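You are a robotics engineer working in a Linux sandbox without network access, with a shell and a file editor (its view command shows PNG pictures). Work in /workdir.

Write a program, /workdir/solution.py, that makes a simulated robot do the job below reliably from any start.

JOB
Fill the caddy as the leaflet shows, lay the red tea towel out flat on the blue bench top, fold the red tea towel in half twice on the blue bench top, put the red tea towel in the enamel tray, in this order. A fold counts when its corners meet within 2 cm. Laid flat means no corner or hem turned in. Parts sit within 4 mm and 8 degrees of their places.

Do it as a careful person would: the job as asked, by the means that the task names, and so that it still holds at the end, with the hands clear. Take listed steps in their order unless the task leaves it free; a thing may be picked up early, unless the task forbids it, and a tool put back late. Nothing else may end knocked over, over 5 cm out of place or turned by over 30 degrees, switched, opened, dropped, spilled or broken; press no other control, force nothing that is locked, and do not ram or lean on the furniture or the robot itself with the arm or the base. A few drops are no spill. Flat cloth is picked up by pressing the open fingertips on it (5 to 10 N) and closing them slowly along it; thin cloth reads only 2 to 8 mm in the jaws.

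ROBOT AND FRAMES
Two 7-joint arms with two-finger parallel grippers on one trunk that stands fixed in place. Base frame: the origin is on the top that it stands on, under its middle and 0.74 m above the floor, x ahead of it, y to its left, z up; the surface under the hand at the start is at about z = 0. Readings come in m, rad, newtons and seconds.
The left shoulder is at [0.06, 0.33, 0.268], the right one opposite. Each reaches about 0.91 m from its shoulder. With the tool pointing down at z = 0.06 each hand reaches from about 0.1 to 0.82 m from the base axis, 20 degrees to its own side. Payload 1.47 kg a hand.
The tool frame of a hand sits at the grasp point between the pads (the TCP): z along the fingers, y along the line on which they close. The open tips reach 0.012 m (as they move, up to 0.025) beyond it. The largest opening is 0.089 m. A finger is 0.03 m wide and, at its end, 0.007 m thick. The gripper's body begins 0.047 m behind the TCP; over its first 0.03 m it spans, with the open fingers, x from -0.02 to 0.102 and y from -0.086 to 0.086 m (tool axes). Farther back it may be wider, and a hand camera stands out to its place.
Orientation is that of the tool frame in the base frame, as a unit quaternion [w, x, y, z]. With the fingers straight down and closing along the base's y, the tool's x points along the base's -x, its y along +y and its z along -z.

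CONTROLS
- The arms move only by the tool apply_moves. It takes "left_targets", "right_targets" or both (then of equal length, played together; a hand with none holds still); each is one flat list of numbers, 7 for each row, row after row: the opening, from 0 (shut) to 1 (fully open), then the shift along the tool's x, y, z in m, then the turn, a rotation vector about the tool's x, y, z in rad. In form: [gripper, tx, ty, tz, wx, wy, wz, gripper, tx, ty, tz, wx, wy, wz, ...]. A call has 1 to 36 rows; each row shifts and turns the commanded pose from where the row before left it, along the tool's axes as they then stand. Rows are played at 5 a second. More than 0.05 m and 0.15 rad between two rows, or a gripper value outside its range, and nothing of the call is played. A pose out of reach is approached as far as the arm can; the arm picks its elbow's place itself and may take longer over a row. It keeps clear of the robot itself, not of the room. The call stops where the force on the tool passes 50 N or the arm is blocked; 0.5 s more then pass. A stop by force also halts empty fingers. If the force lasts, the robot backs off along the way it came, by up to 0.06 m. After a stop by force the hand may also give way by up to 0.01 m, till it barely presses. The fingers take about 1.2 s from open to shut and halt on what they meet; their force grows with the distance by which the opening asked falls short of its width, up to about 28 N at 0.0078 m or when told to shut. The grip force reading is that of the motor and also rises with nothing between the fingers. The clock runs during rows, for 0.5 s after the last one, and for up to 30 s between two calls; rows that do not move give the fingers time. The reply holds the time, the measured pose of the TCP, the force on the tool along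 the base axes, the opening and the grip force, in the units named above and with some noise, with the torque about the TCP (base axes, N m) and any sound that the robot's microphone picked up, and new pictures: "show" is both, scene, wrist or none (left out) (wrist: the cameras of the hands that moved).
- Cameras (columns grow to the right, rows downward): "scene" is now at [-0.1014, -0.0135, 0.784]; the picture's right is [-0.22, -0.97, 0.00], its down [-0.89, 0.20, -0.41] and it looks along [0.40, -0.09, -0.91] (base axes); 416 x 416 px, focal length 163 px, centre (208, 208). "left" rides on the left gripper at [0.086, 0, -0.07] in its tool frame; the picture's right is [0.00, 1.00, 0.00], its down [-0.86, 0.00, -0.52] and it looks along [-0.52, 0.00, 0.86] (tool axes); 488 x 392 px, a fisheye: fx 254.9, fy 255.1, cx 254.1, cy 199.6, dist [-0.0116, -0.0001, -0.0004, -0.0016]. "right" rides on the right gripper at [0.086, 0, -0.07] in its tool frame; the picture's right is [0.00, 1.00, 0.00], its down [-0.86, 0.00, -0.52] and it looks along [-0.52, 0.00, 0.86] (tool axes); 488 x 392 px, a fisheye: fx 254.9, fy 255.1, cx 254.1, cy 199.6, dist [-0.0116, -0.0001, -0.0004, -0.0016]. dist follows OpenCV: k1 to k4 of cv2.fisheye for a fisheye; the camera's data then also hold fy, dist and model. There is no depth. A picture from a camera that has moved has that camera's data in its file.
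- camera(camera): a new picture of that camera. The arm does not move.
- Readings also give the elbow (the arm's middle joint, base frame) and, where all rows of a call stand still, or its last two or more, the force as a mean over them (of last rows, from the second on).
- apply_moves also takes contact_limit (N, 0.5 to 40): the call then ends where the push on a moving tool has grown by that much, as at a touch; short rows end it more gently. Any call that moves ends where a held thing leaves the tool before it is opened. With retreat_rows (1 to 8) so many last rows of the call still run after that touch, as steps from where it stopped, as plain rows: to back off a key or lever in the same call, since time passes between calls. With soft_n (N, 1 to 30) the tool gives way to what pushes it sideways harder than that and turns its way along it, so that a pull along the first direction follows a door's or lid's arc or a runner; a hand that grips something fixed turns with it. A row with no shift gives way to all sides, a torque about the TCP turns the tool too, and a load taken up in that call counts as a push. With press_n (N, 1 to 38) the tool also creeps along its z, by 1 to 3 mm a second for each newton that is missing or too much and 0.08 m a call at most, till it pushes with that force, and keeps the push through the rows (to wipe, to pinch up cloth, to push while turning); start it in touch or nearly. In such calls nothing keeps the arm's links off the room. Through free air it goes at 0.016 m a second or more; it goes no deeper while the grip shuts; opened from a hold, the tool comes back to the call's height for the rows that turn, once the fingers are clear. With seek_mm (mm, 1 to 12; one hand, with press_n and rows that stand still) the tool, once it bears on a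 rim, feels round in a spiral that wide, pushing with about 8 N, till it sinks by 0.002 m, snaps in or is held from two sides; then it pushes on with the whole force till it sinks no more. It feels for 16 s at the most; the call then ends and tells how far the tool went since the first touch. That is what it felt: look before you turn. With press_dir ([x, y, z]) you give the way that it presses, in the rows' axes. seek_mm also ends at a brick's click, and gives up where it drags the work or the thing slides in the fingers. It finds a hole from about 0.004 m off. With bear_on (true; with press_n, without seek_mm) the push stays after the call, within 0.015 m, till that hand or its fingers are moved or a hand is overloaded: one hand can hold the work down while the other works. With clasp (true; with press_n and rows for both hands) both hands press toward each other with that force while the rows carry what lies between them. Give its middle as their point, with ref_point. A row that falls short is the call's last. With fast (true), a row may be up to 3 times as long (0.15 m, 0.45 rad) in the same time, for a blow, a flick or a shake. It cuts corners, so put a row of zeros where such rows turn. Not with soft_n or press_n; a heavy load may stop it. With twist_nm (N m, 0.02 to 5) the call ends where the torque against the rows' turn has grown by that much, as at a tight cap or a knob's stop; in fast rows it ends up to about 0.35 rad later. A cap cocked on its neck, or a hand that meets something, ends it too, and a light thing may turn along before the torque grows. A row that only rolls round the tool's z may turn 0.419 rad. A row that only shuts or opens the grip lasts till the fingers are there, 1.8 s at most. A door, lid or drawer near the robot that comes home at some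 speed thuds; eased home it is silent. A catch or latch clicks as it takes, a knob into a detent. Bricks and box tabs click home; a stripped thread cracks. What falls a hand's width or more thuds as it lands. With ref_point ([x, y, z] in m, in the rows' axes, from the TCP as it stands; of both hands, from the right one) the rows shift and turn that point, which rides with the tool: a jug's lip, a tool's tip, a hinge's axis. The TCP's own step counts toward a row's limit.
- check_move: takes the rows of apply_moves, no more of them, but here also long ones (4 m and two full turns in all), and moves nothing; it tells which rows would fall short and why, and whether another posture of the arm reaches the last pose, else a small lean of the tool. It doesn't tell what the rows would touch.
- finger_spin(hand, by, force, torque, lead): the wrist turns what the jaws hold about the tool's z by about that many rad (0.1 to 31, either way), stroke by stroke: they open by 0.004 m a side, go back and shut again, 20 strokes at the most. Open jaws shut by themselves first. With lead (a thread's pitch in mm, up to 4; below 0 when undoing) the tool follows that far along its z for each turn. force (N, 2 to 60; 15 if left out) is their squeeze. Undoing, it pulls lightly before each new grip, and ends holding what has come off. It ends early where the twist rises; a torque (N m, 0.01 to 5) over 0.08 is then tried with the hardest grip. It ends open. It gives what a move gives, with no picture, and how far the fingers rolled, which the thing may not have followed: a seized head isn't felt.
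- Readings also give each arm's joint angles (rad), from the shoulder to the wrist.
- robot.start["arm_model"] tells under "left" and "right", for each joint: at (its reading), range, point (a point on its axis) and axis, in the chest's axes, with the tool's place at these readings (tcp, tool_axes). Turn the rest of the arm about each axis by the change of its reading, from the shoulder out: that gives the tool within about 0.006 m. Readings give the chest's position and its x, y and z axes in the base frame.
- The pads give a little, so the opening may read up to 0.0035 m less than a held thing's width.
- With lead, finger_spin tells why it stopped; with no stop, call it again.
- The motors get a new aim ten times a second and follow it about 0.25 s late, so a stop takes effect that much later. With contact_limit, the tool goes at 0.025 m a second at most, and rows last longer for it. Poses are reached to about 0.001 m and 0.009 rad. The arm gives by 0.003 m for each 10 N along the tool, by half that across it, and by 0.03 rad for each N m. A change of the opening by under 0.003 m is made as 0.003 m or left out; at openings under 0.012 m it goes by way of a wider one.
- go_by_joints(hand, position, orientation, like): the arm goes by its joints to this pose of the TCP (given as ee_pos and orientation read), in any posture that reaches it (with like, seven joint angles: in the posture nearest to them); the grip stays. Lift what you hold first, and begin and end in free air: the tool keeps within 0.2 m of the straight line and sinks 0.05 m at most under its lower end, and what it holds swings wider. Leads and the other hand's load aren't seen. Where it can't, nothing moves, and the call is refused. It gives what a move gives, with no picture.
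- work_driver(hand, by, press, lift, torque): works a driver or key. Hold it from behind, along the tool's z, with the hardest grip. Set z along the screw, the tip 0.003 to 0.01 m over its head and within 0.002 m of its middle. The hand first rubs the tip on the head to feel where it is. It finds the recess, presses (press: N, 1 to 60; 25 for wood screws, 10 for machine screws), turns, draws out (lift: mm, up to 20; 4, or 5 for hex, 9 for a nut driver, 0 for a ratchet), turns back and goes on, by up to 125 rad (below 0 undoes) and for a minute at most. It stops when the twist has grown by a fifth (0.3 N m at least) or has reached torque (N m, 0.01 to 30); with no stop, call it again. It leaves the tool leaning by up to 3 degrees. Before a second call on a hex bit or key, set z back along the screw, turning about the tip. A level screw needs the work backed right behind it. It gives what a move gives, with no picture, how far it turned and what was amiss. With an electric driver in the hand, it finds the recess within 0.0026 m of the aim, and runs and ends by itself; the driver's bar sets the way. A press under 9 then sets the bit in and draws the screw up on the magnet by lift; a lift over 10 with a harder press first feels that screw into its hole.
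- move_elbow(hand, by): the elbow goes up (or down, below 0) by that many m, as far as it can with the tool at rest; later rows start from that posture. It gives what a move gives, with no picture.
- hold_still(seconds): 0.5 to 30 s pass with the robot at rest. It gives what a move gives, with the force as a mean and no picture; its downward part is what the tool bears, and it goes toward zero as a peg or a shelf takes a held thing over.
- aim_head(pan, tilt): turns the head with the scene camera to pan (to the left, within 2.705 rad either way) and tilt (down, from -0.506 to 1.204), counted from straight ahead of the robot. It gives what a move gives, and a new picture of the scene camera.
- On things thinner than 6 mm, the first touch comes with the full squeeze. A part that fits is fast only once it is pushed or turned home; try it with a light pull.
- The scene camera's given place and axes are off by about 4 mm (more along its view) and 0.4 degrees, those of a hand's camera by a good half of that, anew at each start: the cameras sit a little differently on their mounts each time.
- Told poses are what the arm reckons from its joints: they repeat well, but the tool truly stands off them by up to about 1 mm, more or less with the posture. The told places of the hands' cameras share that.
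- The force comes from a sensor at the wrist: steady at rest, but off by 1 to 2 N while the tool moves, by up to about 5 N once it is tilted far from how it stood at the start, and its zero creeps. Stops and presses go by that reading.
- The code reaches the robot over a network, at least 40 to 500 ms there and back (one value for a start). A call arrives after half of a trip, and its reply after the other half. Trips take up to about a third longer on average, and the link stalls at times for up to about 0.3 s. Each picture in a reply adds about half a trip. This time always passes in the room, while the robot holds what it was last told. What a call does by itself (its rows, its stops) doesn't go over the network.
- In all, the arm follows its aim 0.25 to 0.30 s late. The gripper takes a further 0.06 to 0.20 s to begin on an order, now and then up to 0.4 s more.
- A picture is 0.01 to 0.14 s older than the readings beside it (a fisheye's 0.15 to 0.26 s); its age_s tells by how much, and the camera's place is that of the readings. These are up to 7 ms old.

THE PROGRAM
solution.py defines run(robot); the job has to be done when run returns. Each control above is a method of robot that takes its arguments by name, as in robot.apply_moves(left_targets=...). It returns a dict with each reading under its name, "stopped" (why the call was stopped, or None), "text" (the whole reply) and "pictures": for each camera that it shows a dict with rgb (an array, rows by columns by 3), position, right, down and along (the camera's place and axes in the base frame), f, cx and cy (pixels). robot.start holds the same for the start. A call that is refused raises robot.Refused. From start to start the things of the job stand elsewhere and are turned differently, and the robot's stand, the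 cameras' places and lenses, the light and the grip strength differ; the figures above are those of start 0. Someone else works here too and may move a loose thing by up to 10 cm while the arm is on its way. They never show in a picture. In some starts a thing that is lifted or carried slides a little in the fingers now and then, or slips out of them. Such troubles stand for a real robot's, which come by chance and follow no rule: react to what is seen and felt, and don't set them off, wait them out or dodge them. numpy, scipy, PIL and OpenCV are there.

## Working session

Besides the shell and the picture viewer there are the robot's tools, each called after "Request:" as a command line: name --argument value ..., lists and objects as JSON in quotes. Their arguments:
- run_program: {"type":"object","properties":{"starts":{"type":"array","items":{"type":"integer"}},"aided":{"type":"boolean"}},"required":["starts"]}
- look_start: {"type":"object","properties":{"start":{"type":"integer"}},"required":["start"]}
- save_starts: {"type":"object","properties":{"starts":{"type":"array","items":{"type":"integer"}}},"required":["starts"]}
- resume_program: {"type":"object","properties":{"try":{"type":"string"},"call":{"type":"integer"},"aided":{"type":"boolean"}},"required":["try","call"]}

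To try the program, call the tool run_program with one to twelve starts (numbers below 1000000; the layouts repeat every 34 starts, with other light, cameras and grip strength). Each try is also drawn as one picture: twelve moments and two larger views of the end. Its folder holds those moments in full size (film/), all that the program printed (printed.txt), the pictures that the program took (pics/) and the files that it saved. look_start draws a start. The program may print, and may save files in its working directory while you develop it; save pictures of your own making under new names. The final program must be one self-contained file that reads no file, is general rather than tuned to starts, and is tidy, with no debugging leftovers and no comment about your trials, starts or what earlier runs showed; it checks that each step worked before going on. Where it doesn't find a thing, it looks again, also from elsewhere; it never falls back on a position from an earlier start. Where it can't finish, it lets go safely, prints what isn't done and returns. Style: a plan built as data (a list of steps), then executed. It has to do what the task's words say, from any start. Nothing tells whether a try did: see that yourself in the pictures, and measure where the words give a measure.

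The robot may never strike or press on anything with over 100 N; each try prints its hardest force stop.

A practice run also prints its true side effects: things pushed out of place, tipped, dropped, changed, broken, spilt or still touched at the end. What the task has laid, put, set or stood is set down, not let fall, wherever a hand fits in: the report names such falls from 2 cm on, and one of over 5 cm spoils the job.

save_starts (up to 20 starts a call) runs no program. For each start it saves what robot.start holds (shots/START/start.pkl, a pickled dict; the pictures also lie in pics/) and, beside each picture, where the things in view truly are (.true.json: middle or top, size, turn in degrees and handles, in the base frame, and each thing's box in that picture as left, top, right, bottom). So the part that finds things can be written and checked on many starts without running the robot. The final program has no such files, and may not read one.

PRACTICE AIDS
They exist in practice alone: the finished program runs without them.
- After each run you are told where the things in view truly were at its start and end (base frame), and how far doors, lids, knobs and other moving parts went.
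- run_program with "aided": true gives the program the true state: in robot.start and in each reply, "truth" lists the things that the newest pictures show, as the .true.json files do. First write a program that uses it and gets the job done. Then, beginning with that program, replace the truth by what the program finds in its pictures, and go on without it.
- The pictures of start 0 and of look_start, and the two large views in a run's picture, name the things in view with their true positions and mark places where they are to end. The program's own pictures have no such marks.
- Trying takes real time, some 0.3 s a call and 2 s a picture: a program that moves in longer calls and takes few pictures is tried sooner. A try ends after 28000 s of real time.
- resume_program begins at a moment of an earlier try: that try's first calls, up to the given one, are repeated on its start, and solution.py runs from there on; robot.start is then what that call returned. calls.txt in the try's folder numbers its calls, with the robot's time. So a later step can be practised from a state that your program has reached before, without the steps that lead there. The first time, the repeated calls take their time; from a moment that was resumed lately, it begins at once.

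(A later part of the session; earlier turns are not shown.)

```bash
cd /workdir; cat dev/src/98_known.py dev/src/99_debug.py dev/src/90_main.py; head -76 runs/118_start1060/calls.txt | tail -22; ls runs/118_start1060
```

```text
KNOWN = [([0.395, 0.095, 0.511, -0.637], [-0.00011, -0.00249, 0.0022, -0.00201, 0.00511, 0.00156], 0.6, 90.0), ([0.345, 0.095, 0.453, -0.595], [0.00119, -0.00168, -0.00022, -0.00205, -0.002, -0.00335], 0.55, 90.0)]


# ======== development only
import pickle, traceback, time
np.set_printoptions(precision=4, suppress=True, linewidth=200)
LOG = open('log.txt', 'w', buffering=1)
def log(*a): print(*a, file=LOG)
TRUTH = {}
SHOTS = []
class Spy:
    def __init__(s, robot):
        s.r = robot; s.start = robot.start; s.Refused = robot.Refused; s.n = 0; s.last = robot.start
        TRUTH.update({t['name']: t for t in robot.start.get('truth', [])})
    def __getattr__(s, name):
        def call(**kw):
            try: r = getattr(s.r, name)(**kw)
            except s.Refused as e:
                log('  >> REFUSED', name, e); raise
            s.n += 1
            TRUTH.update({t['name']: t for t in r.get('truth', [])})
            if name == 'camera':
                SHOTS.append(dict(mount=RIG[0].mount.get(kw['camera']) if RIG[0] else None, n=s.n, cam=kw['camera'], truth=dict(TRUTH), seen=[t['name'] for t in r.get('truth', [])], tag=TAG[0],
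                                  state={k: v for k, v in s.last.items() if k.startswith(('left_', 'right_'))}))
                log('  #%d pic %d %s' % (s.n, len(SHOTS) - 1, kw['camera']))
                pickle.dump(SHOTS, open('shots.pkl', 'wb'))
            else:
                s.last = r
                for l in r['text'].split('\n'):
                    if not l.startswith(('left_', 'right_', 'clock', 'chest', 'head', 'left joints', 'right joints', 'hardest', 'stops so')): log('  >>', l)
                for h in HANDS:
                    if kw.get('hand') == h or h + '_targets' in kw:
                        log('  #%d' % s.n, name[:5], h[0], r[h + '_ee_pos'], 'F', r[h + '_ft_force'], 'w', r[h + '_gripper_width'], r[h + '_finger_force'], 't', r['clock'], 'elb', np.round(r[h + '_elbow'], 2))
            return r
        return call
TAG = ['']
def error(part, found):
    t = TRUTH.get(part.name)
    if not t or found is None: return ''
    return 'err %s tilt %s' % (np.round(1000 * (found.foot + found.axis * part.kind.height / 2 - t['centre']), 1), t.get('tilt'))
def dev_fill(rig):
    rig.travel(LEFT, Pose(vec(0.35, 0.25, 0.3), down(0)))
    f = Filling(rig)
    for part in LEAFLET: f.put(part)
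    return f

def dev_topple(rig, which):
    rig.travel(LEFT, Pose(vec(0.35, 0.25, 0.3), down(0)))
    f = Filling(rig)
    for i, part in enumerate(LEAFLET):
        if i in which:
            f.survey()
            point = f.loose[part].foot + part.kind.grip_z * UP
            g = f.roomy(part, [(Pose(point, down(yaw, rad(22)), 0.06), 0.001 * abs(yaw - 2 * np.sin(100 * point[0]))) for yaw in rad(np.arange(-150, 121, 15))])[0]
            f.take(part, g)
            d = vec(ray(yaw_of(g.axes)), 0); R = spin(np.cross(d, UP) * rad(42))
            foot = f.loose[part].foot + 0.014 * UP + 0.03 * d
            rig.shift([RIGHT], 0.014 * UP)
            rig.move({RIGHT: [Pose(foot + R @ (part.kind.grip_z * UP), R @ g.axes)]})
            rig.shift([RIGHT], 0, width=0.07); rig.rise([RIGHT], 0.2); rig.robot.hold_still(seconds=2)
            f.loose = {}; log("TOPPLED", part.name, -d)
        f.put(part)

RIG = [None]
def tcorn(): return np.array(TRUTH['red tea towel']['own_corners'])
def note(cloth=None, tag=''):
    if 'red tea towel' not in TRUTH: return
    t = TRUTH['red tea towel']; c = tcorn(); d = lambda i, j: int(1000 * length(c[i] - c[j]))
    log("TOWEL", TAG[0], tag, (1000 * c).round().astype(int).tolist(), 'open', t.get('lies_open'), 'top', t['top_z'], 'gaps 01 %d 32 %d | 03 %d 12 %d 02 %d 13 %d' % (d(0, 1), d(3, 2), d(0, 3), d(1, 2), d(0, 2), d(1, 3)))
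    if cloth is not None:
        log("  SEEN", cloth.whole, cloth.box.centre, '%.1f' % np.degrees(cloth.box.angle), cloth.box.size, (1000 * cloth.corners).round().astype(int).tolist())
def error_tray(box):
    t = TRUTH.get('enamel tray')
    return (box.centre, box.angle) if not t else ((1000 * (box.centre - t['centre'][:2])).round(1), np.degrees(box.angle))
def peek(tag, default=None):
    RIG[0].look(RIGHT); note(None, tag)
    if default is not None:
        c = tcorn(); log("  GUESS", default); return (c[0, :2] + c[1, :2]) / 2
def dev_known(rig):
    """a Filling as it is after its job, from pictures"""
    RIG[0] = rig; f = Filling(rig)
    f.views = f.look_round(LOOKOUTS[0]); f.sheet = find_sheet(f.views)
    k = TRUTH['sauce caddy']; f.caddy = vec(k['centre'][:2], rad((k['yaw'] % 180) - 90)); f.placed = list(LEAFLET)
    return f
def dev_towel(rig, f, steps=('lay_flat', 'fold_lengthwise', 'turn_strip', 'fold_across', 'turn_stack', 'put_in_tray'), w=None):
    RIG[0] = rig; w = w or Folding(rig, f)
    for step in steps:
        TAG[0] = step; log("STEP", step, 'call', rig.robot.n); getattr(w, step)()
    return w
def dev_resume(rig, see=None):
    """a Folding as it was in the resumed run"""
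    RIG[0] = rig; f = Filling.__new__(Filling); f.rig = rig; w = Folding(rig, f)
    if 'enamel tray' not in TRUTH or 'sauce caddy' not in TRUTH: rig.robot.camera(camera='scene'); SHOTS.clear()
    here = vec((TRUTH.get('enamel tray') or TRUTH['towel tray'])[ 'centre' if 'enamel tray' in TRUTH else 'top'][:2], TRUTH['sauce caddy']['centre'][:2])
    key, mount, w.edge, yaw = min(KNOWN, key=lambda k: length(here - k[0]))
    rig.mount[RIGHT] = np.array(mount); w.tray = Box(here[:2], rad((yaw + 45) % 90 - 45), TRAY_SIZE)
    k = TRUTH['sauce caddy']; ring = Box(here[2:], rad(k['yaw']), np.array(k['size'][:2])).sides().reshape(-1, 2)
    f.obstacles = lambda *a, **k: at_height(at_height(ring, 0), 0.004)
    log("RESUME", here, w.edge, w.tray.angle); note()
    return w
def dev_toppling(robot, count=1):
    """the whole job, with some parts toppled just before their turn"""
    rng = np.random.default_rng(int(robot.start['pictures']['scene']['rgb'].sum()))
    which = [LEAFLET[i] for i in rng.choice(6, count, replace=False)]; put = Filling.put
    def toppled(f, part):
        rig = f.rig
        if part in which:
            try:
                f.survey()
                point = f.loose[part].foot + part.kind.grip_z * UP; pref = rng.uniform(-2.5, 2)
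                g = next(g for g in f.roomy(part, [(Pose(point, down(yaw, rad(22)), 0.06), 0.003 * abs(yaw - pref)) for yaw in rad(np.arange(-150, 121, 15))]) if f.can_carry(part, g))
                f.take(part, g)
                d = vec(ray(yaw_of(g.axes)), 0); R = spin(np.cross(d, UP) * rad(42))
                foot = f.loose[part].foot + 0.014 * UP + 0.03 * d
                rig.shift([RIGHT], 0.014 * UP)
                rig.move({RIGHT: [Pose(foot + R @ (part.kind.grip_z * UP), R @ g.axes)]})
                rig.shift([RIGHT], 0, width=0.07); rig.rise([RIGHT], 0.2); rig.robot.hold_still(seconds=2)
                log("TOPPLED", part.name, -d)
            except (Failed, StopIteration, KeyError) as e:
                log("NOT TOPPLED", part.name, repr(e)); rig.let_go([RIGHT])
            f.loose = {}
        put(f, part)
    Filling.put = toppled
    main(robot)
def dev_parts(rig, parts):
    RIG[0] = rig; f = Filling(rig); f.placed = [p for i, p in enumerate(LEAFLET) if i < parts[0]]
    for i in parts: f.put(LEAFLET[i])


# ---------------------------------------------------------------- the job

Step = namedtuple("Step", "goal action before_retry", defaults=[None])


def plan(rig):
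    """The job's steps. Each one checks its own result; one that may be tried again tells what must come first."""
    filling = Filling(rig)
    folding = Folding(rig, filling)
    return [
        Step("take the left hand out of the way", folding.park),
        *(Step(f"put the {part.name} in the caddy", partial(filling.put, part)) for part in LEAFLET),
        Step("lay the towel out flat", folding.lay_flat, folding.park),
        Step("fold the towel in half", folding.fold_lengthwise, folding.lay_flat),
        Step("turn the folded towel to the bench's edge", folding.turn_strip),
        Step("fold the towel in half again", folding.fold_across, folding.hang_over_edge),
        Step("turn the towel's hems to the bench's edge", folding.turn_stack),
        Step("put the towel in the tray", folding.put_in_tray, folding.hang_over_edge),
    ]


def execute(rig, step):
    for retries in (2, 1, 0):
        try:
            TAG[0] = step.goal; log("STEP", step.goal, "call", rig.robot.n)
            return step.action()
        except Failed as failure:
            if not (retries and step.before_retry):
                raise
            print(f"Trying again to {step.goal}: {failure}.")
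            log("RETRY", failure)
            rig.let_go(HANDS)
            step.before_retry()


def run(robot):
    rig = Rig(robot)
    RIG[0] = rig
    steps = plan(rig)
    for index, step in enumerate(steps):
        try:
            execute(rig, step)
        except (Failed, robot.Refused) as failure:
            log("FAILED", traceback.format_exc())
            with suppress(Failed, robot.Refused):
                rig.let_go(HANDS)
            print(f"Stopped: {failure}. Not done: {'; '.join(rest.goal for rest in steps[index:])}.")
            return
    print("The caddy is filled, and the towel lies folded in the tray.")
55 94.7 s apply_moves
56 96.2 s apply_moves
57 96.5 s camera
58 98.5 s go_by_joints
59 99.8 s apply_moves
60 100.0 s camera
61 104.4 s apply_moves
62 106.3 s apply_moves
63 108.3 s apply_moves
64 112.8 s apply_moves
65 113.0 s camera
66 114.8 s apply_moves
67 117.8 s apply_moves
68 119.2 s apply_moves
69 120.4 s apply_moves
70 122.0 s apply_moves
71 122.3 s camera
72 125.0 s go_by_joints
73 127.2 s apply_moves
74 127.4 s camera
75 131.8 s apply_moves
76 133.4 s apply_moves
calls.txt
film
film.png
pics
printed.txt
solution.py
```

View /workdir/runs/118_start1065/film.png

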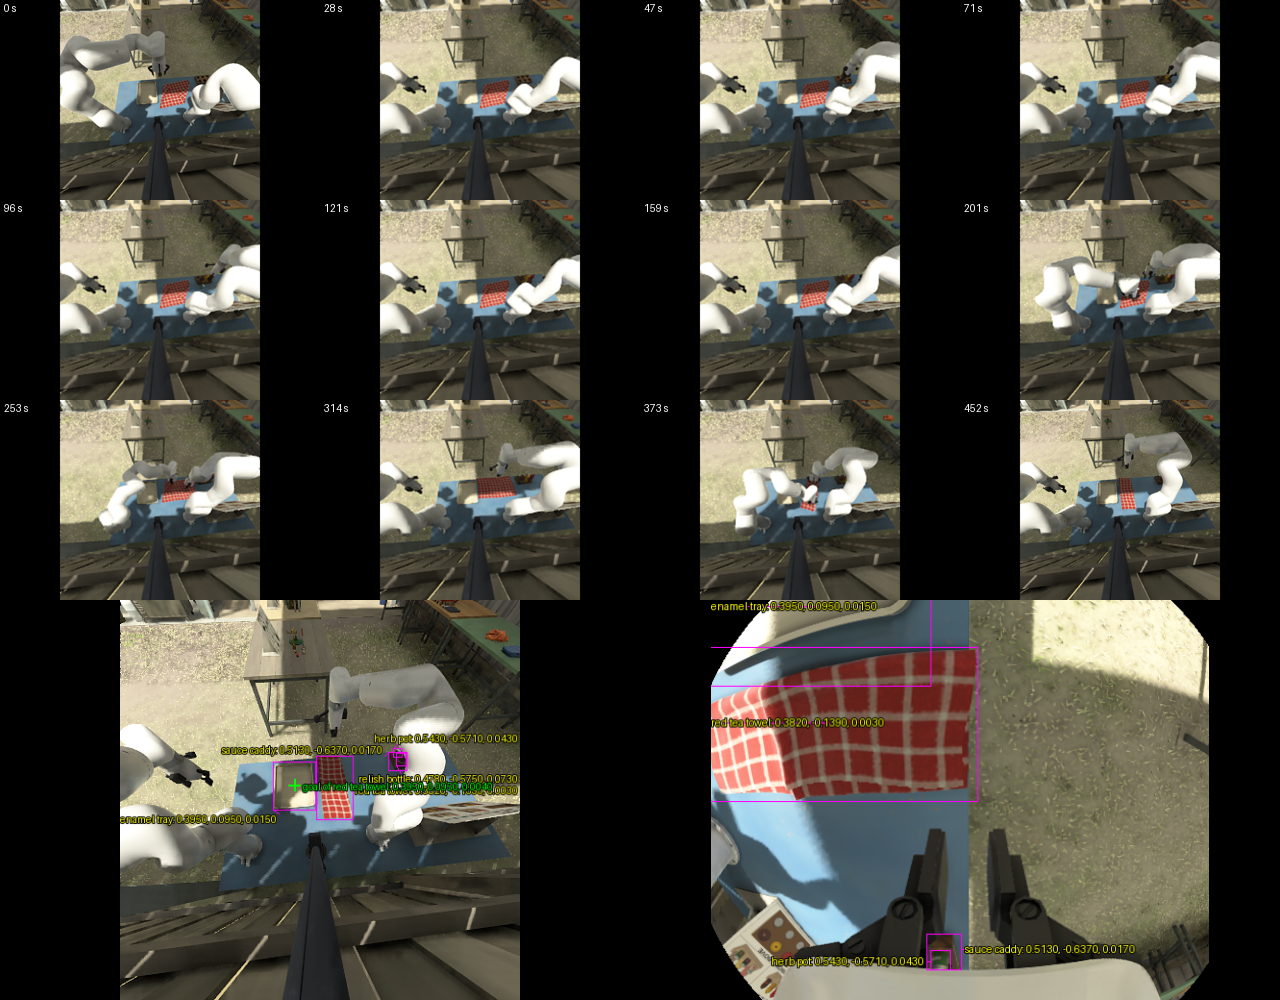

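```bash
cd /workdir; cat dev/src/45_fold.py
```

```text
# ---------------------------------------------------------------- working the towel

CAMERA = vec(0.086, 0, -0.07)       # where a hand's camera rides, in the tool frame
PARKED = Pose(vec(0.33, 0.5, 0.2), down(0))
INWARD = {LEFT: rad(-90), RIGHT: rad(90)}
SCOOPING = {LEFT: (24, 25), RIGHT: (31, 0)}     # lean and tilt; the left hand reaches the bench's edge only so
STRIP_SIZE = vec(0.155, 0.457)
SPREAD = dict(width=0.085, force=5, step=0.011)     # open fingertips slide folded layers as one

# The least and the most that the towel may cover in each state: (width, length).
FLAT = ((0.22, 0.3), (0.42, 0.55))
FOLDED_ONCE = ((0.145, 0.43), (0.185, 0.5))
FOLDED_TWICE = ((0.145, 0.21), (0.205, 0.26))


def by_finger(tip, axes, width, side):
    """The pose that puts the lowest corner of the finger on one side level with a point."""
    dip = 0.015 * abs(axes[2, 0]) * axes[:, 2]
    return by_tip(tip - dip - axes[:, 1] * np.sign(axes[:2, 1] @ side) * max(width, 0.004) / 2, axes, width)


class Folding:
    """Lays the towel flat, folds it and puts it in the tray. It is always measured with the right hand's camera."""

    def __init__(self, rig, filling):
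        self.rig, self.filling = rig, filling
        self.tray = self.edge = self.cloth = self.overhanging = None

    # -- looking

    def park(self):
        if length(self.rig.pose(LEFT).point - PARKED.point) > 0.01:
            self.rig.travel(LEFT, PARKED)

    def look(self, point, height, yaw=0.0):
        """A view from a height with a point in its middle, and the left hand out of the way."""
        self.park()
        self.lift(RIGHT, vec(max(point[0], 0.42), point[1], 0.2))
        self.rig.travel(RIGHT, Pose(vec(point + 0.26 * height * ray(yaw), height) - down(yaw) @ CAMERA, down(yaw)))
        return self.rig.look(RIGHT)

    def lift(self, hand, point):
        """Take a low right hand to a point, rising only there: close to its base, its elbow would go too far back."""
        here = self.rig.pose(hand)
        if hand == RIGHT and here.point[2] < 0.11:
            self.rig.move({hand: [Pose(vec(point[:2], z), here.axes) for z in (0.09, point[2])]})

    def see_tray(self):
        self.tray = find_tray([self.look(vec(0.38, 0.05), 0.4, rad(90))])
        self.tray = find_tray([self.look(self.tray.centre, 0.3, rad(90))])
        log("TRAY", error_tray(self.tray))

    def see(self, centre, height=0.38, yaw=0.0):
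        """Measure the towel, from further places while a part of it is out of sight."""
        views = [self.look(centre, height, yaw)]
        self.cloth = Cloth(views)
        for side in (1, -1):
            if not self.cloth.whole:
                views.append(self.look(vec(0.4, centre[1] + 0.1 * side), 0.38, side * rad(90)))
                self.cloth = Cloth(views)
        note(self.cloth)
        return self.cloth

    def obstacles(self):
        """The tray's walls and the things at the caddy's end of the bench, as balls."""
        wall = self.tray.sides().reshape(-1, 2)
        return np.vstack([self.filling.obstacles(), as_balls(at_height(wall, 0.01), 0),
                          as_balls(at_height(wall, TRAY_TOP - TRAY_LIP), TRAY_LIP)])

    def berth(self, wish, margin):
        """The box nearest to a wished one that keeps a margin from all other things, or as much of it as can be."""
        balls = self.obstacles()
        things = np.vstack([balls[balls[:, 2] < 0.02], *(vec(arm.base, 0, 0.055) for arm in self.rig.arms.values())])
        shifts = grid(np.arange(-0.02, 0.001, 0.004), np.arange(-0.06, 0.061, 0.001)).reshape(-1, 2)
        rooms = (wish.outside(things[:, :2] - shifts[:, None]) - things[:, 3]).min(1)
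        best = np.argmax(4 * np.minimum(rooms, margin) - np.linalg.norm(shifts, axis=1))
        log("BERTH", wish.centre + shifts[best], "room %.3f" % rooms[best])
        return wish._replace(centre=wish.centre + shifts[best])

    # -- what the hands do

    def fingertips(self, paths, width=0.0):
        """Paths of (point, yaw) as poses just over the cloth; a hand leans over its fingers' flat side to reach far."""
        poses = {}
        for hand, path in paths.items():
            home, side = self.rig.arms[hand].base - path[0][0], across(ray(path[0][1]))
            lean = np.clip((length(home) - 0.68) / 0.15, 0, 0.35)
            poses[hand] = [self.aside(by_tip(vec(point, 0.008), down(yaw, lean, side * np.sign(side @ home)), width))[0]
                           for point, yaw in path]
        return poses

    def aside(self, *poses):
        """Poses of a hand, moved along the bench as little as it takes to be clear of the other things."""
        balls = self.obstacles()
        for shift in sorted(np.arange(-0.024, 0.025, 0.003), key=abs):
            moved = [pose._replace(point=pose.point + (0, shift, 0)) for pose in poses]
            if all(clearance(pose, balls) > 0.005 for pose in moved):
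                if abs(shift) > 0.001: log("ASIDE %.3f" % shift, poses[0].point)
                return moved
        raise NoRoom("there is no room for a hand at the towel")

    def come_down(self, paths):
        """Bring hands from above to the starts of their paths, with the arms posed to follow these."""
        for hand in sorted(paths, reverse=True):
            first, last = paths[hand][0], paths[hand][-1]
            way = [Pose(vec(first.point[:2], 0.12), first.axes), *paths[hand], raised(last, 0.03)]
            self.lift(hand, way[0].point)
            self.rig.travel(hand, way[0], self.rig.arms[hand].best_swing(way))
        self.rig.move({hand: [raised(path[0], 0.04)] for hand, path in paths.items()}, step=0.03)
        if self.rig.move({hand: [raised(path[0], 0.004)] for hand, path in paths.items()}, step=0.005, contact_limit=8):
            raise Failed("something is in the way of a hand")
        self.rig.move({hand: path[:1] for hand, path in paths.items()})
        return paths

    def draw(self, paths, force=5.5, step=0.006):
        """Press the fingertips on the cloth and draw it along; the force is on top of what they read in the air."""
        force += np.clip(max(self.rig.read(hand, "ft_force")[2] for hand in paths), 0, 3)
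        self.rig.move({hand: path[1:] for hand, path in paths.items()}, step=step, turn=0.06, rest=5, press_n=force)
        self.rig.rise(paths, 0.06)

    def slide(self, boxes, holds, width=0.0, **options):
        """Draw the whole towel from box to box; holds gives each hand's (point, yaw) in the box's frame."""
        paths = {hand: [(box.at(point), box.angle + yaw) for box in boxes] for hand, (point, yaw) in holds.items()}
        self.draw(self.come_down(self.fingertips(paths, width)), **options)

    def holding(self, hand, ahead, point, lean, tilt=0):
        """Tool axes for an edge across the way ahead. The hand's top leans that way by some degrees, as far as
        the arm's reach allows, and tilts outward along the edge."""
        yaw = heading(ahead) + INWARD[hand]
        limits = (vec(0.235, 0.735) - length(point - 0.37 * rad(tilt) * ray(yaw) - self.rig.arms[hand].base)) / 0.3
        return leaning(np.clip(rad(lean), *limits), ahead) @ down(yaw, -rad(tilt))

    def scoop(self, points, ahead, depth):
        """Pass a finger of each hand under an edge that hangs over the bench's, turn it up and shut the jaws."""
        rig, paths = self.rig, {}
        for hand, point in points.items():
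            inmost, (lean, tilt) = max(0.007 - depth, self.edge + 0.005 - point[0]), SCOOPING[hand]
            holding = partial(self.holding, hand, ahead, point - depth * ahead, tilt=tilt)
            low = max(0.005 - 0.088 * abs(holding(lean)[2, 1]), -0.034)     # the other finger stays over the cloth
            way = [(0.012, 0.03, lean - 8), (0.01, -0.012, lean - 3), (0.002, low, lean), (inmost + 0.008, low, lean),
                   (inmost + 0.002, 0.7 * low, lean), (inmost, 0.35 * low, lean), (inmost - 0.002, 0.001, lean),
                   (-depth, 0.007, lean)]
            widths = [0.088] * len(way) + [*np.linspace(0.085, 0.014, 9), 0, 0]
            way += [(-depth, 0.007, angle) for angle in np.linspace(lean, lean - 5, 11)]
            paths[hand] = self.aside(*(by_finger(vec(point + out * ahead, z), holding(angle), width, ahead)
                                       for (out, z, angle), width in zip(way, widths)))
            rig.travel(hand, Pose(vec(point - 0.04 * ahead, 0.13), self.holding(hand, ahead, point, 0, tilt)))
        rig.move({hand: path[:4] for hand, path in paths.items()}, step=0.02)
        if rig.move({hand: path[4:8] for hand, path in paths.items()}, step=0.003, contact_limit=12):
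            self.edge += 0.003
            rig.shift(points, vec(0.01 * ahead, 0.01))
            raise Failed("a finger has met the bench's edge")
        rig.play({hand: path[8:] for hand, path in paths.items()})
        self.check_grip(points)

    def check_grip(self, hands):
        log("GRIP", [self.rig.read(hand, "gripper_width") for hand in hands])
        if not all(map(self.rig.holds, hands)):
            raise Failed("the towel is not in the jaws")

    def station(self, hand, ahead, point, *stance):
        return self.aside(by_tip(vec(point, stance[0]), self.holding(hand, ahead, point, *stance[1:]), 0.0))[0]

    def carry(self, ahead, ways, step=0.02):
        """Take held edges through stations of (point, height, lean, tilt), and feel that they are still held."""
        self.rig.move({hand: [self.station(hand, ahead, *station) for station in way] for hand, way in ways.items()},
                      step=step, turn=0.1)
        self.check_grip(ways)

    def unhand(self, hands, outward, width):
        """Open the jaws slowly, following the edge as it drops, and lift the hands off."""
        poses = {hand: self.rig.pose(hand) for hand in hands}
        self.rig.play({hand: [Pose(pose.point + vec(outward * w / 4, 0), pose.axes, w)
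                              for w in (0, 0, *np.linspace(0.013, width, 4), width)] for hand, pose in poses.items()})
        self.rig.rise(hands, poses[RIGHT].point[2] + 0.04, step=0.014)

    def check_size(self, bounds, trouble):
        """Fail unless the sides of the towel's box, the shorter one first, are within bounds."""
        size = np.sort(self.cloth.box.size)
        if (size < bounds[0]).any() or (size > bounds[1]).any():
            raise Failed(f"{trouble}: it covers {size[0]:.3f} by {size[1]:.3f} m")

    # -- laying it flat

    def open_flap(self, flap):
        """Draw a turned-in corner out, across the nearer side first, while the other hand pins the cloth behind it."""
        rig, box, (depth, corner, outward) = self.rig, self.cloth.opened(), flap
        local = turned(outward, -box.angle)
        insets = np.array([(0.045, 0.008), (0.02, 0.012)])[:, ::1 if abs(local[1]) > abs(local[0]) else -1]
        way = [corner - (2 * depth - 0.031) * outward, *(corner - turned(insets * np.sign(local), box.angle))]
        hand, other = (LEFT, RIGHT) if outward[1] > 0 else (RIGHT, LEFT)
        pin = box.nearest(corner - max(0.39, 2 * depth + 0.15) * outward, inset=0.04)
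        home = rig.arms[other].base - pin
        pin += max(0, length(home) - 0.74) * unit(home)
        yaw = heading(across(outward) * np.sign(-outward[1]))
        log("FLAP depth %.3f" % depth, way[0], outward)
        paths = self.come_down(self.fingertips({hand: [(point, yaw) for point in way], other: [(pin, yaw)]}))
        rig.shift([other], 0, rest=4, press_n=8, bear_on=True)
        self.draw({hand: paths[hand]}, force=4.5, step=0.012)
        rig.rise([other], 0.08)

    def turn_out_hem(self, hand):
        """Push a leaning finger against the hem on a hand's side, in case it is turned in, and lift it over."""
        rig, box, other = self.rig, self.cloth.box, RIGHT if hand == LEFT else LEFT
        outward = -ray(box.angle + INWARD[hand])
        hem, axes = self.cloth.hem(box.at((-0.11, 0)), outward, 0.03), down(box.angle, rad(35), -outward)
        way = [(-0.055, 0.012), (-0.055, 0.0035), (0.004, 0.004), (0.009, 0.02), (0.014, 0.038), (0.035, 0.045)]
        path = self.aside(*(by_finger(vec(hem + out * outward, z), axes, 0.088, -outward) for out, z in way))
        self.come_down({hand: path, **self.fingertips({other: [(hem - 0.37 * outward, box.angle)]})})
        rig.shift([other], 0, rest=4, press_n=8, bear_on=True)
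        rig.move({hand: path[1:]}, step=0.004)
        rig.rise(HANDS, 0.09)

    def square_up(self, goal):
        """Draw two corners to their places: those of a short side, or else the one farthest off and its opposite."""
        now, inward = self.cloth.corners, goal.corners(0.03) - goal.corners()
        sides = {pair: length(now[pair[0]] - now[pair[1]]) for pair in ((FAR_LEFT, FAR_RIGHT), (NEAR_LEFT, NEAR_RIGHT))}
        pair = min(sides, key=sides.get)
        if sides[pair] > TOWEL_SIZE[1] - 0.04:
            worst = np.linalg.norm(now - goal.corners(), axis=1).argmax()
            pair = (NEAR_LEFT, FAR_RIGHT) if worst in (NEAR_LEFT, FAR_RIGHT) else (FAR_LEFT, NEAR_RIGHT)
        log("SQUARE", pair)
        paths = {hand: [(ends[corner] + inward[corner], goal.angle + INWARD[hand]) for ends in (now, goal.corners())]
                 for hand, corner in zip(HANDS, pair)}
        self.draw(self.come_down(self.fingertips(paths)))

    def lay_flat(self):
        """Slide the towel to a free place, open its turned-in corners and draw it square."""
        self.see_tray()
        y = self.tray.centre[1] - 0.22
        self.edge = self.edge or find_bench_edge([self.look(vec(0.53, y), 0.25, rad(90))], y)
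        log("EDGE %.4f" % self.edge)
        goal = self.berth(Box(vec(self.edge - 0.186, self.tray.centre[1] - 0.35), 0.0, TOWEL_SIZE), 0.012)
        squared, hands = False, cycle(HANDS)
        for attempt in range(14):
            cloth = self.see(goal.centre)
            self.check_size(FLAT, "the towel cannot be opened")
            box = cloth.opened()
            flaps = [flap for flap in map(cloth.flap, (NEAR_RIGHT, NEAR_LEFT, FAR_RIGHT, FAR_LEFT))
                     if flap.depth > (0.026 if squared else 0.045)]
            errors = np.linalg.norm(cloth.corners - goal.corners(), axis=1)
            log("FLAPS", np.array([cloth.flap(k).depth for k in range(4)]), errors, "dent %.4f" % -cloth.box.outside(cloth.outline).min())
            narrow, squared = squared and attempt > 4 and cloth.box.size[1] < TOWEL_SIZE[1], False
            if np.linalg.norm(box.corners() - goal.corners(), axis=1).max() > (0.05 if attempt else 0.008):
                self.slide([box, goal], {LEFT: ((-0.105, 0.11), rad(-25)), RIGHT: ((0.105, -0.165), rad(-25))})
            elif flaps:
                for flap in flaps:
                    self.open_flap(flap)
            elif narrow:
                with suppress(NoRoom):
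                    self.turn_out_hem(next(hands))
            elif errors.max() > 0.011:
                self.square_up(goal)
                squared = True
            else:
                return
        raise Failed("the towel does not lie flat")

    # -- folding it

    def far_corners(self):
        """Where the flat towel's far corners are; over the bench's edge they droop, so go by the near ones."""
        return {hand: vec(self.cloth.corner(near)[0] + 0.312, self.cloth.corner(far)[1])
                for hand, near, far in ((LEFT, NEAR_LEFT, FAR_LEFT), (RIGHT, NEAR_RIGHT, FAR_RIGHT))}

    def bring_hem_to_edge(self):
        """Draw the flat towel by its leading corners till its far hem hangs a little over the bench's edge."""
        for _ in range(4):
            far = self.far_corners()
            short = {hand: self.edge + 0.017 - far[hand][0] for hand in HANDS}
            log("SHORT", np.round([1000 * v for v in short.values()]))
            if all(-0.005 < way < 0.004 for way in short.values()):
                return
            paths = {}
            for hand, way in short.items():
                start = far[hand] - (0.05 if way > -0.003 else 0.26, 0) + 0.03 * ray(INWARD[hand])
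                paths[hand] = [(start + (out, 0), INWARD[hand]) for out in (0, way + 0.002 * np.sign(way))]
            self.draw(self.come_down(self.fingertips(paths)))
            self.see(vec(self.edge - 0.14, self.cloth.box.centre[1]))
        raise Failed("the towel's hem does not hang over the bench's edge")

    def fold_lengthwise(self):
        """Scoop up the two far corners and carry them over to the near ones, with the hem taut between the hands."""
        self.bring_hem_to_edge()
        box, far = self.cloth.box, self.far_corners()
        near = {LEFT: self.cloth.corner(NEAR_LEFT), RIGHT: self.cloth.corner(NEAR_RIGHT)}
        ahead, left = ray(box.angle), across(ray(box.angle))
        inset = {LEFT: -0.033 * left, RIGHT: 0.024 * left}
        unrolled = {LEFT: 0.033 * ahead + 0.005 * left, RIGHT: 0.033 * ahead - 0.003 * left}    # from the opening jaws
        tilt = {LEFT: 22, RIGHT: 18}

        def arc(hands, *stations):
            """Stations are (share of the way over, height, lean)."""
            ends = {hand: np.array([far[hand] - 0.021 * ahead, near[hand] + unrolled[hand]]) + inset[hand]
                    for hand in hands}
            self.carry(ahead, {hand: [((1 - share, share) @ ends[hand], z, lean,
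                                       np.interp(share, (0, 0.24), (SCOOPING[hand][1], tilt[hand])))
                                      for share, z, lean in stations] for hand in hands})

        self.scoop({hand: far[hand] + inset[hand] for hand in HANDS}, ahead, 0.021)
        peek('scooped')
        try:
            arc(HANDS, (0.01, 0.022, 20), (0.07, 0.044, 15), (0.24, 0.08, 8),
                (0.47, 0.118, 0), (0.58, 0.122, 0), (0.77, 0.093, -3))
        except Failed:
            if any(map(self.rig.holds, HANDS)):
                arc(list(filter(self.rig.holds, HANDS)), (0.45, 0.09, 0), (0.2, 0.06, 0), (0.08, 0.025, 0))
            raise
        for hand in HANDS:
            corner = corner_below(self.rig.look(hand), near[hand], -ahead - 0.6 * unit(inset[hand]))
            dragged = corner - near[hand]
            excess = np.clip(dragged @ ahead - 0.007, 0, 0.007)     # cloth that the shutting jaws have drawn in
            near[hand] = (corner if length(dragged) > 0.012 else near[hand]) + 2 * excess * ahead
        arc(HANDS, (0.9, 0.056, -8), (0.975, 0.03, -12), (1, 0.016, -12))
        peek('landed')
        self.unhand(HANDS, -ahead, 0.05)
        self.see(box.centre - 0.03 * ahead)
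        self.check_size(FOLDED_ONCE, "the towel is not folded in half")

    def hang_over_edge(self):
        """Slide the folded towel till its far end hangs over the bench's edge; that end droops, so go by the other."""
        goal = self.overhanging
        for slack in (0.004, 0.004, 0.006, 0.008):
            box = self.see(goal.centre, 0.32, rad(90)).box
            out = self.cloth.end(-1)[0] - (goal.centre[0] - goal.size[0] / 2)
            log("OUT %.3f" % out, "far %.3f" % (self.cloth.end(1)[0] - self.edge), "%.1f" % np.degrees(box.angle))
            if abs(out) < slack and abs(box.angle) < rad(8):
                return
            if self.tray.outside(self.cloth.outline).min() < 0:
                break
            self.slide([box, Box(box.centre - (out + 0.002 * np.sign(out), 0), 0.0, box.size)],
                       {RIGHT: ((box.size[0] / 2 - 0.12, 0), INWARD[RIGHT])}, **SPREAD)
        raise Failed("the towel's end does not hang over the bench's edge")

    def turn_strip(self):
        """Turn the folded strip a quarter turn, so that one end hangs a little over the bench's far edge."""
        box = self.cloth.box
        start = vec(self.edge - 0.262, box.centre[1])
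        end = vec(self.edge + 0.026 - STRIP_SIZE[1] / 2, min(self.tray.centre[1] - 0.22, -0.14))
        self.overhanging = Box(end, 0.0, STRIP_SIZE[::-1])
        way = [self.berth(Box(start + (end - start) * share, rad(angle), STRIP_SIZE), 0.012)
               for angle, share in ((10, 0), (20, 0), (45, (0.1, 0.1)), (70, (0.6, 0.55)))]
        self.slide([box, *way, Box(end, rad(90), STRIP_SIZE)],
                   {LEFT: ((0, 0.15), INWARD[LEFT]), RIGHT: ((0, -0.15), INWARD[RIGHT])}, **SPREAD)
        self.hang_over_edge()

    def fold_across(self):
        """Scoop up the end that hangs over the edge, draw the strip out and carry that end over to the other one.

        The hand leans well forward as it rises, or the corner that it does not hold would stay turned back.
        """
        box, corners = self.cloth.box, self.cloth.corners
        ahead, left = ray(box.angle), across(ray(box.angle))

        def arc(corner, *stations):
            """Stations are (ahead of the corner, to the left, height, lean)."""
            self.carry(ahead, {RIGHT: [(corner + out * ahead + (0.052 + aside) * left, z, lean)
                                       for out, aside, z, lean in stations]})

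        self.check_size(FOLDED_ONCE, "the first fold has not held")
        far = self.cloth.hem(self.cloth.end(-1) + 0.4 * ahead, -left, 0.05) + 0.051 * ahead
        self.scoop({RIGHT: far + 0.052 * left}, ahead, 0.024)
        pull = 0.718 - far[0]
        arc(far, (-0.015, 0, 0.023, 20), (0.022, 0, 0.035, -10), (pull, 0, 0.06, -55))
        near = corners[NEAR_RIGHT] + (pull + 0.045) * ahead - 0.015 * left
        arc(near, (0.31, 0, 0.13, -55), (0.22, 0.025, 0.15, -45), (0.145, 0.035, 0.11, -32))
        near = corner_below(self.rig.look(RIGHT), near, -ahead - left)
        arc(near, (0.075, 0.03, 0.052, -25), (0.04, 0.007, 0.025, -20),
            (0.027, -0.007, 0.016, -20), (0.022, -0.007, 0.016, -20))
        self.unhand([RIGHT], -ahead, 0.05)
        self.see(near + 0.115 * ahead + 0.08 * left, 0.28, rad(90))
        self.check_size(FOLDED_TWICE, "the towel is not folded twice")

    # -- into the tray

    def turn_stack(self):
        """Turn the folded towel half round, so that its four hems hang a little over the bench's far edge."""
        box = self.cloth.box
        middle = vec(self.edge - 0.19, min(self.tray.centre[1] - 0.28, -0.19))
        size = vec(length(self.cloth.end(1) - self.cloth.end(-1)), box.size[1])
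        self.overhanging = Box(vec(self.edge + 0.026 - size[0] / 2, middle[1]), 0.0, size)
        way = [Box(middle, angle, size) for angle in (box.angle, rad(90), rad(180))]
        way.append(Box(self.overhanging.centre + (0.005, 0), rad(180), size))
        self.slide([box, *way], {RIGHT: ((0, 0), rad(-90))}, **SPREAD)
        self.hang_over_edge()

    def put_in_tray(self):
        """Scoop up all four hems, lift the towel and lay it out along the tray's floor."""
        box = self.cloth.box
        self.check_size(FOLDED_TWICE, "the second fold has not held")
        self.see_tray()
        ahead, side = ray(box.angle), box.size[1] / 2 - 0.07
        start = self.cloth.end(1) + side * across(ahead)
        self.scoop({RIGHT: start}, ahead, 0.035)
        rising = [(0.032, 0.03, 30), (0.055, 0.11, 15), (0.12, 0.2, 0), (0.19, 0.26, 0)]
        self.carry(ahead, {RIGHT: [(start - back * ahead, z, lean) for back, z, lean in rising]})
        laying = [(-0.13, 0.26, 0), (-0.115, 0.205, 0), (-0.055, 0.163, 5),
                  (0.022, 0.097, 15), (0.065, 0.045, 25), (0.078, 0.022, 25)]
        self.carry(ray(self.tray.angle), {RIGHT: [(self.tray.at((x, side)), z, lean) for x, z, lean in laying]}, 0.016)
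        self.unhand([RIGHT], ray(self.tray.angle), 0.04)
        self.see(self.tray.centre, 0.3, rad(90))
        log("RIM %.4f" % self.tray.outside(self.cloth.outline).max())
        self.check_size(FOLDED_TWICE, "the towel has not stayed folded")
        if self.tray.outside(self.cloth.outline).max() > 0.005:
            raise Failed("the towel hangs over the tray's rim")
```

```bash
cd /workdir; ls runs/118_start1065/pics/*.png | tail -16; python - <<'E'
import glob,cv2,numpy as np
fs=sorted(glob.glob('runs/118_start1065/pics/*_right.png'))[-12:]
ims=[cv2.imread(f) for f in fs]
for f,i in zip(fs,ims): cv2.putText(i,f[-13:-10],(5,20),0,0.7,(0,255,0),2)
cv2.imwrite('/tmp/o.png',np.vstack([np.hstack(ims[k:k+3]) for k in (0,3,6,9)]))
E
tail -75 runs/118_start1065/calls.txt | tr '\n' ';'
```

```text
runs/118_start1065/pics/140_right.png
runs/118_start1065/pics/154_right.png
runs/118_start1065/pics/156_right.png
runs/118_start1065/pics/185_right.png
runs/118_start1065/pics/187_right.png
runs/118_start1065/pics/200_right.png
runs/118_start1065/pics/202_right.png
runs/118_start1065/pics/216_right.png
runs/118_start1065/pics/218_right.png
runs/118_start1065/pics/226_left.png
runs/118_start1065/pics/227_right.png
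runs/118_start1065/pics/236_right.png
runs/118_start1065/pics/251_right.png
runs/118_start1065/pics/261_right.png
runs/118_start1065/pics/272_right.png
runs/118_start1065/pics/282_right.png
177 307.1 s apply_moves;178 309.3 s apply_moves;179 311.8 s go_by_joints;180 314.2 s apply_moves;181 316.8 s go_by_joints;182 316.9 s camera;183 319.3 s go_by_joints;184 319.4 s camera;185 322.7 s go_by_joints;186 325.1 s go_by_joints;187 328.4 s apply_moves;188 332.6 s apply_moves;189 335.3 s apply_moves;190 339.1 s apply_moves;191 339.2 s camera;192 339.5 s camera;193 341.6 s apply_moves;194 343.4 s apply_moves;195 344.6 s apply_moves;196 346.1 s apply_moves;197 348.8 s go_by_joints;198 351.2 s apply_moves;199 354.5 s go_by_joints;200 354.5 s camera;201 358.0 s go_by_joints;202 360.6 s go_by_joints;203 361.6 s apply_moves;204 363.8 s apply_moves;205 364.7 s apply_moves;206 372.6 s apply_moves;207 375.2 s apply_moves;208 376.3 s apply_moves;209 377.1 s apply_moves;210 378.6 s apply_moves;211 381.6 s go_by_joints;212 383.8 s apply_moves;213 386.5 s go_by_joints;214 386.6 s camera;215 388.3 s go_by_joints;216 389.3 s apply_moves;217 391.5 s apply_moves;218 392.4 s apply_moves;219 394.6 s apply_moves;220 395.6 s apply_moves;221 397.3 s apply_moves;222 398.3 s go_by_joints;223 398.3 s camera;224 400.2 s go_by_joints;225 402.6 s apply_moves;226 407.1 s apply_moves;227 409.7 s apply_moves;228 410.7 s apply_moves;229 411.8 s apply_moves;230 413.0 s apply_moves;231 414.8 s apply_moves;232 416.4 s go_by_joints;233 416.5 s camera;234 418.4 s go_by_joints;235 420.8 s apply_moves;236 425.2 s apply_moves;237 427.9 s apply_moves;238 428.7 s apply_moves;239 429.7 s apply_moves;240 430.9 s apply_moves;241 432.9 s apply_moves;242 434.5 s go_by_joints;243 434.6 s camera;244 437.2 s go_by_joints;245 440.4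 s apply_moves;246 444.7 s apply_moves;247 447.3 s apply_moves;248 448.1 s apply_moves;249 449.2 s apply_moves;250 450.4 s apply_moves;251 452.4 s apply_moves;
```

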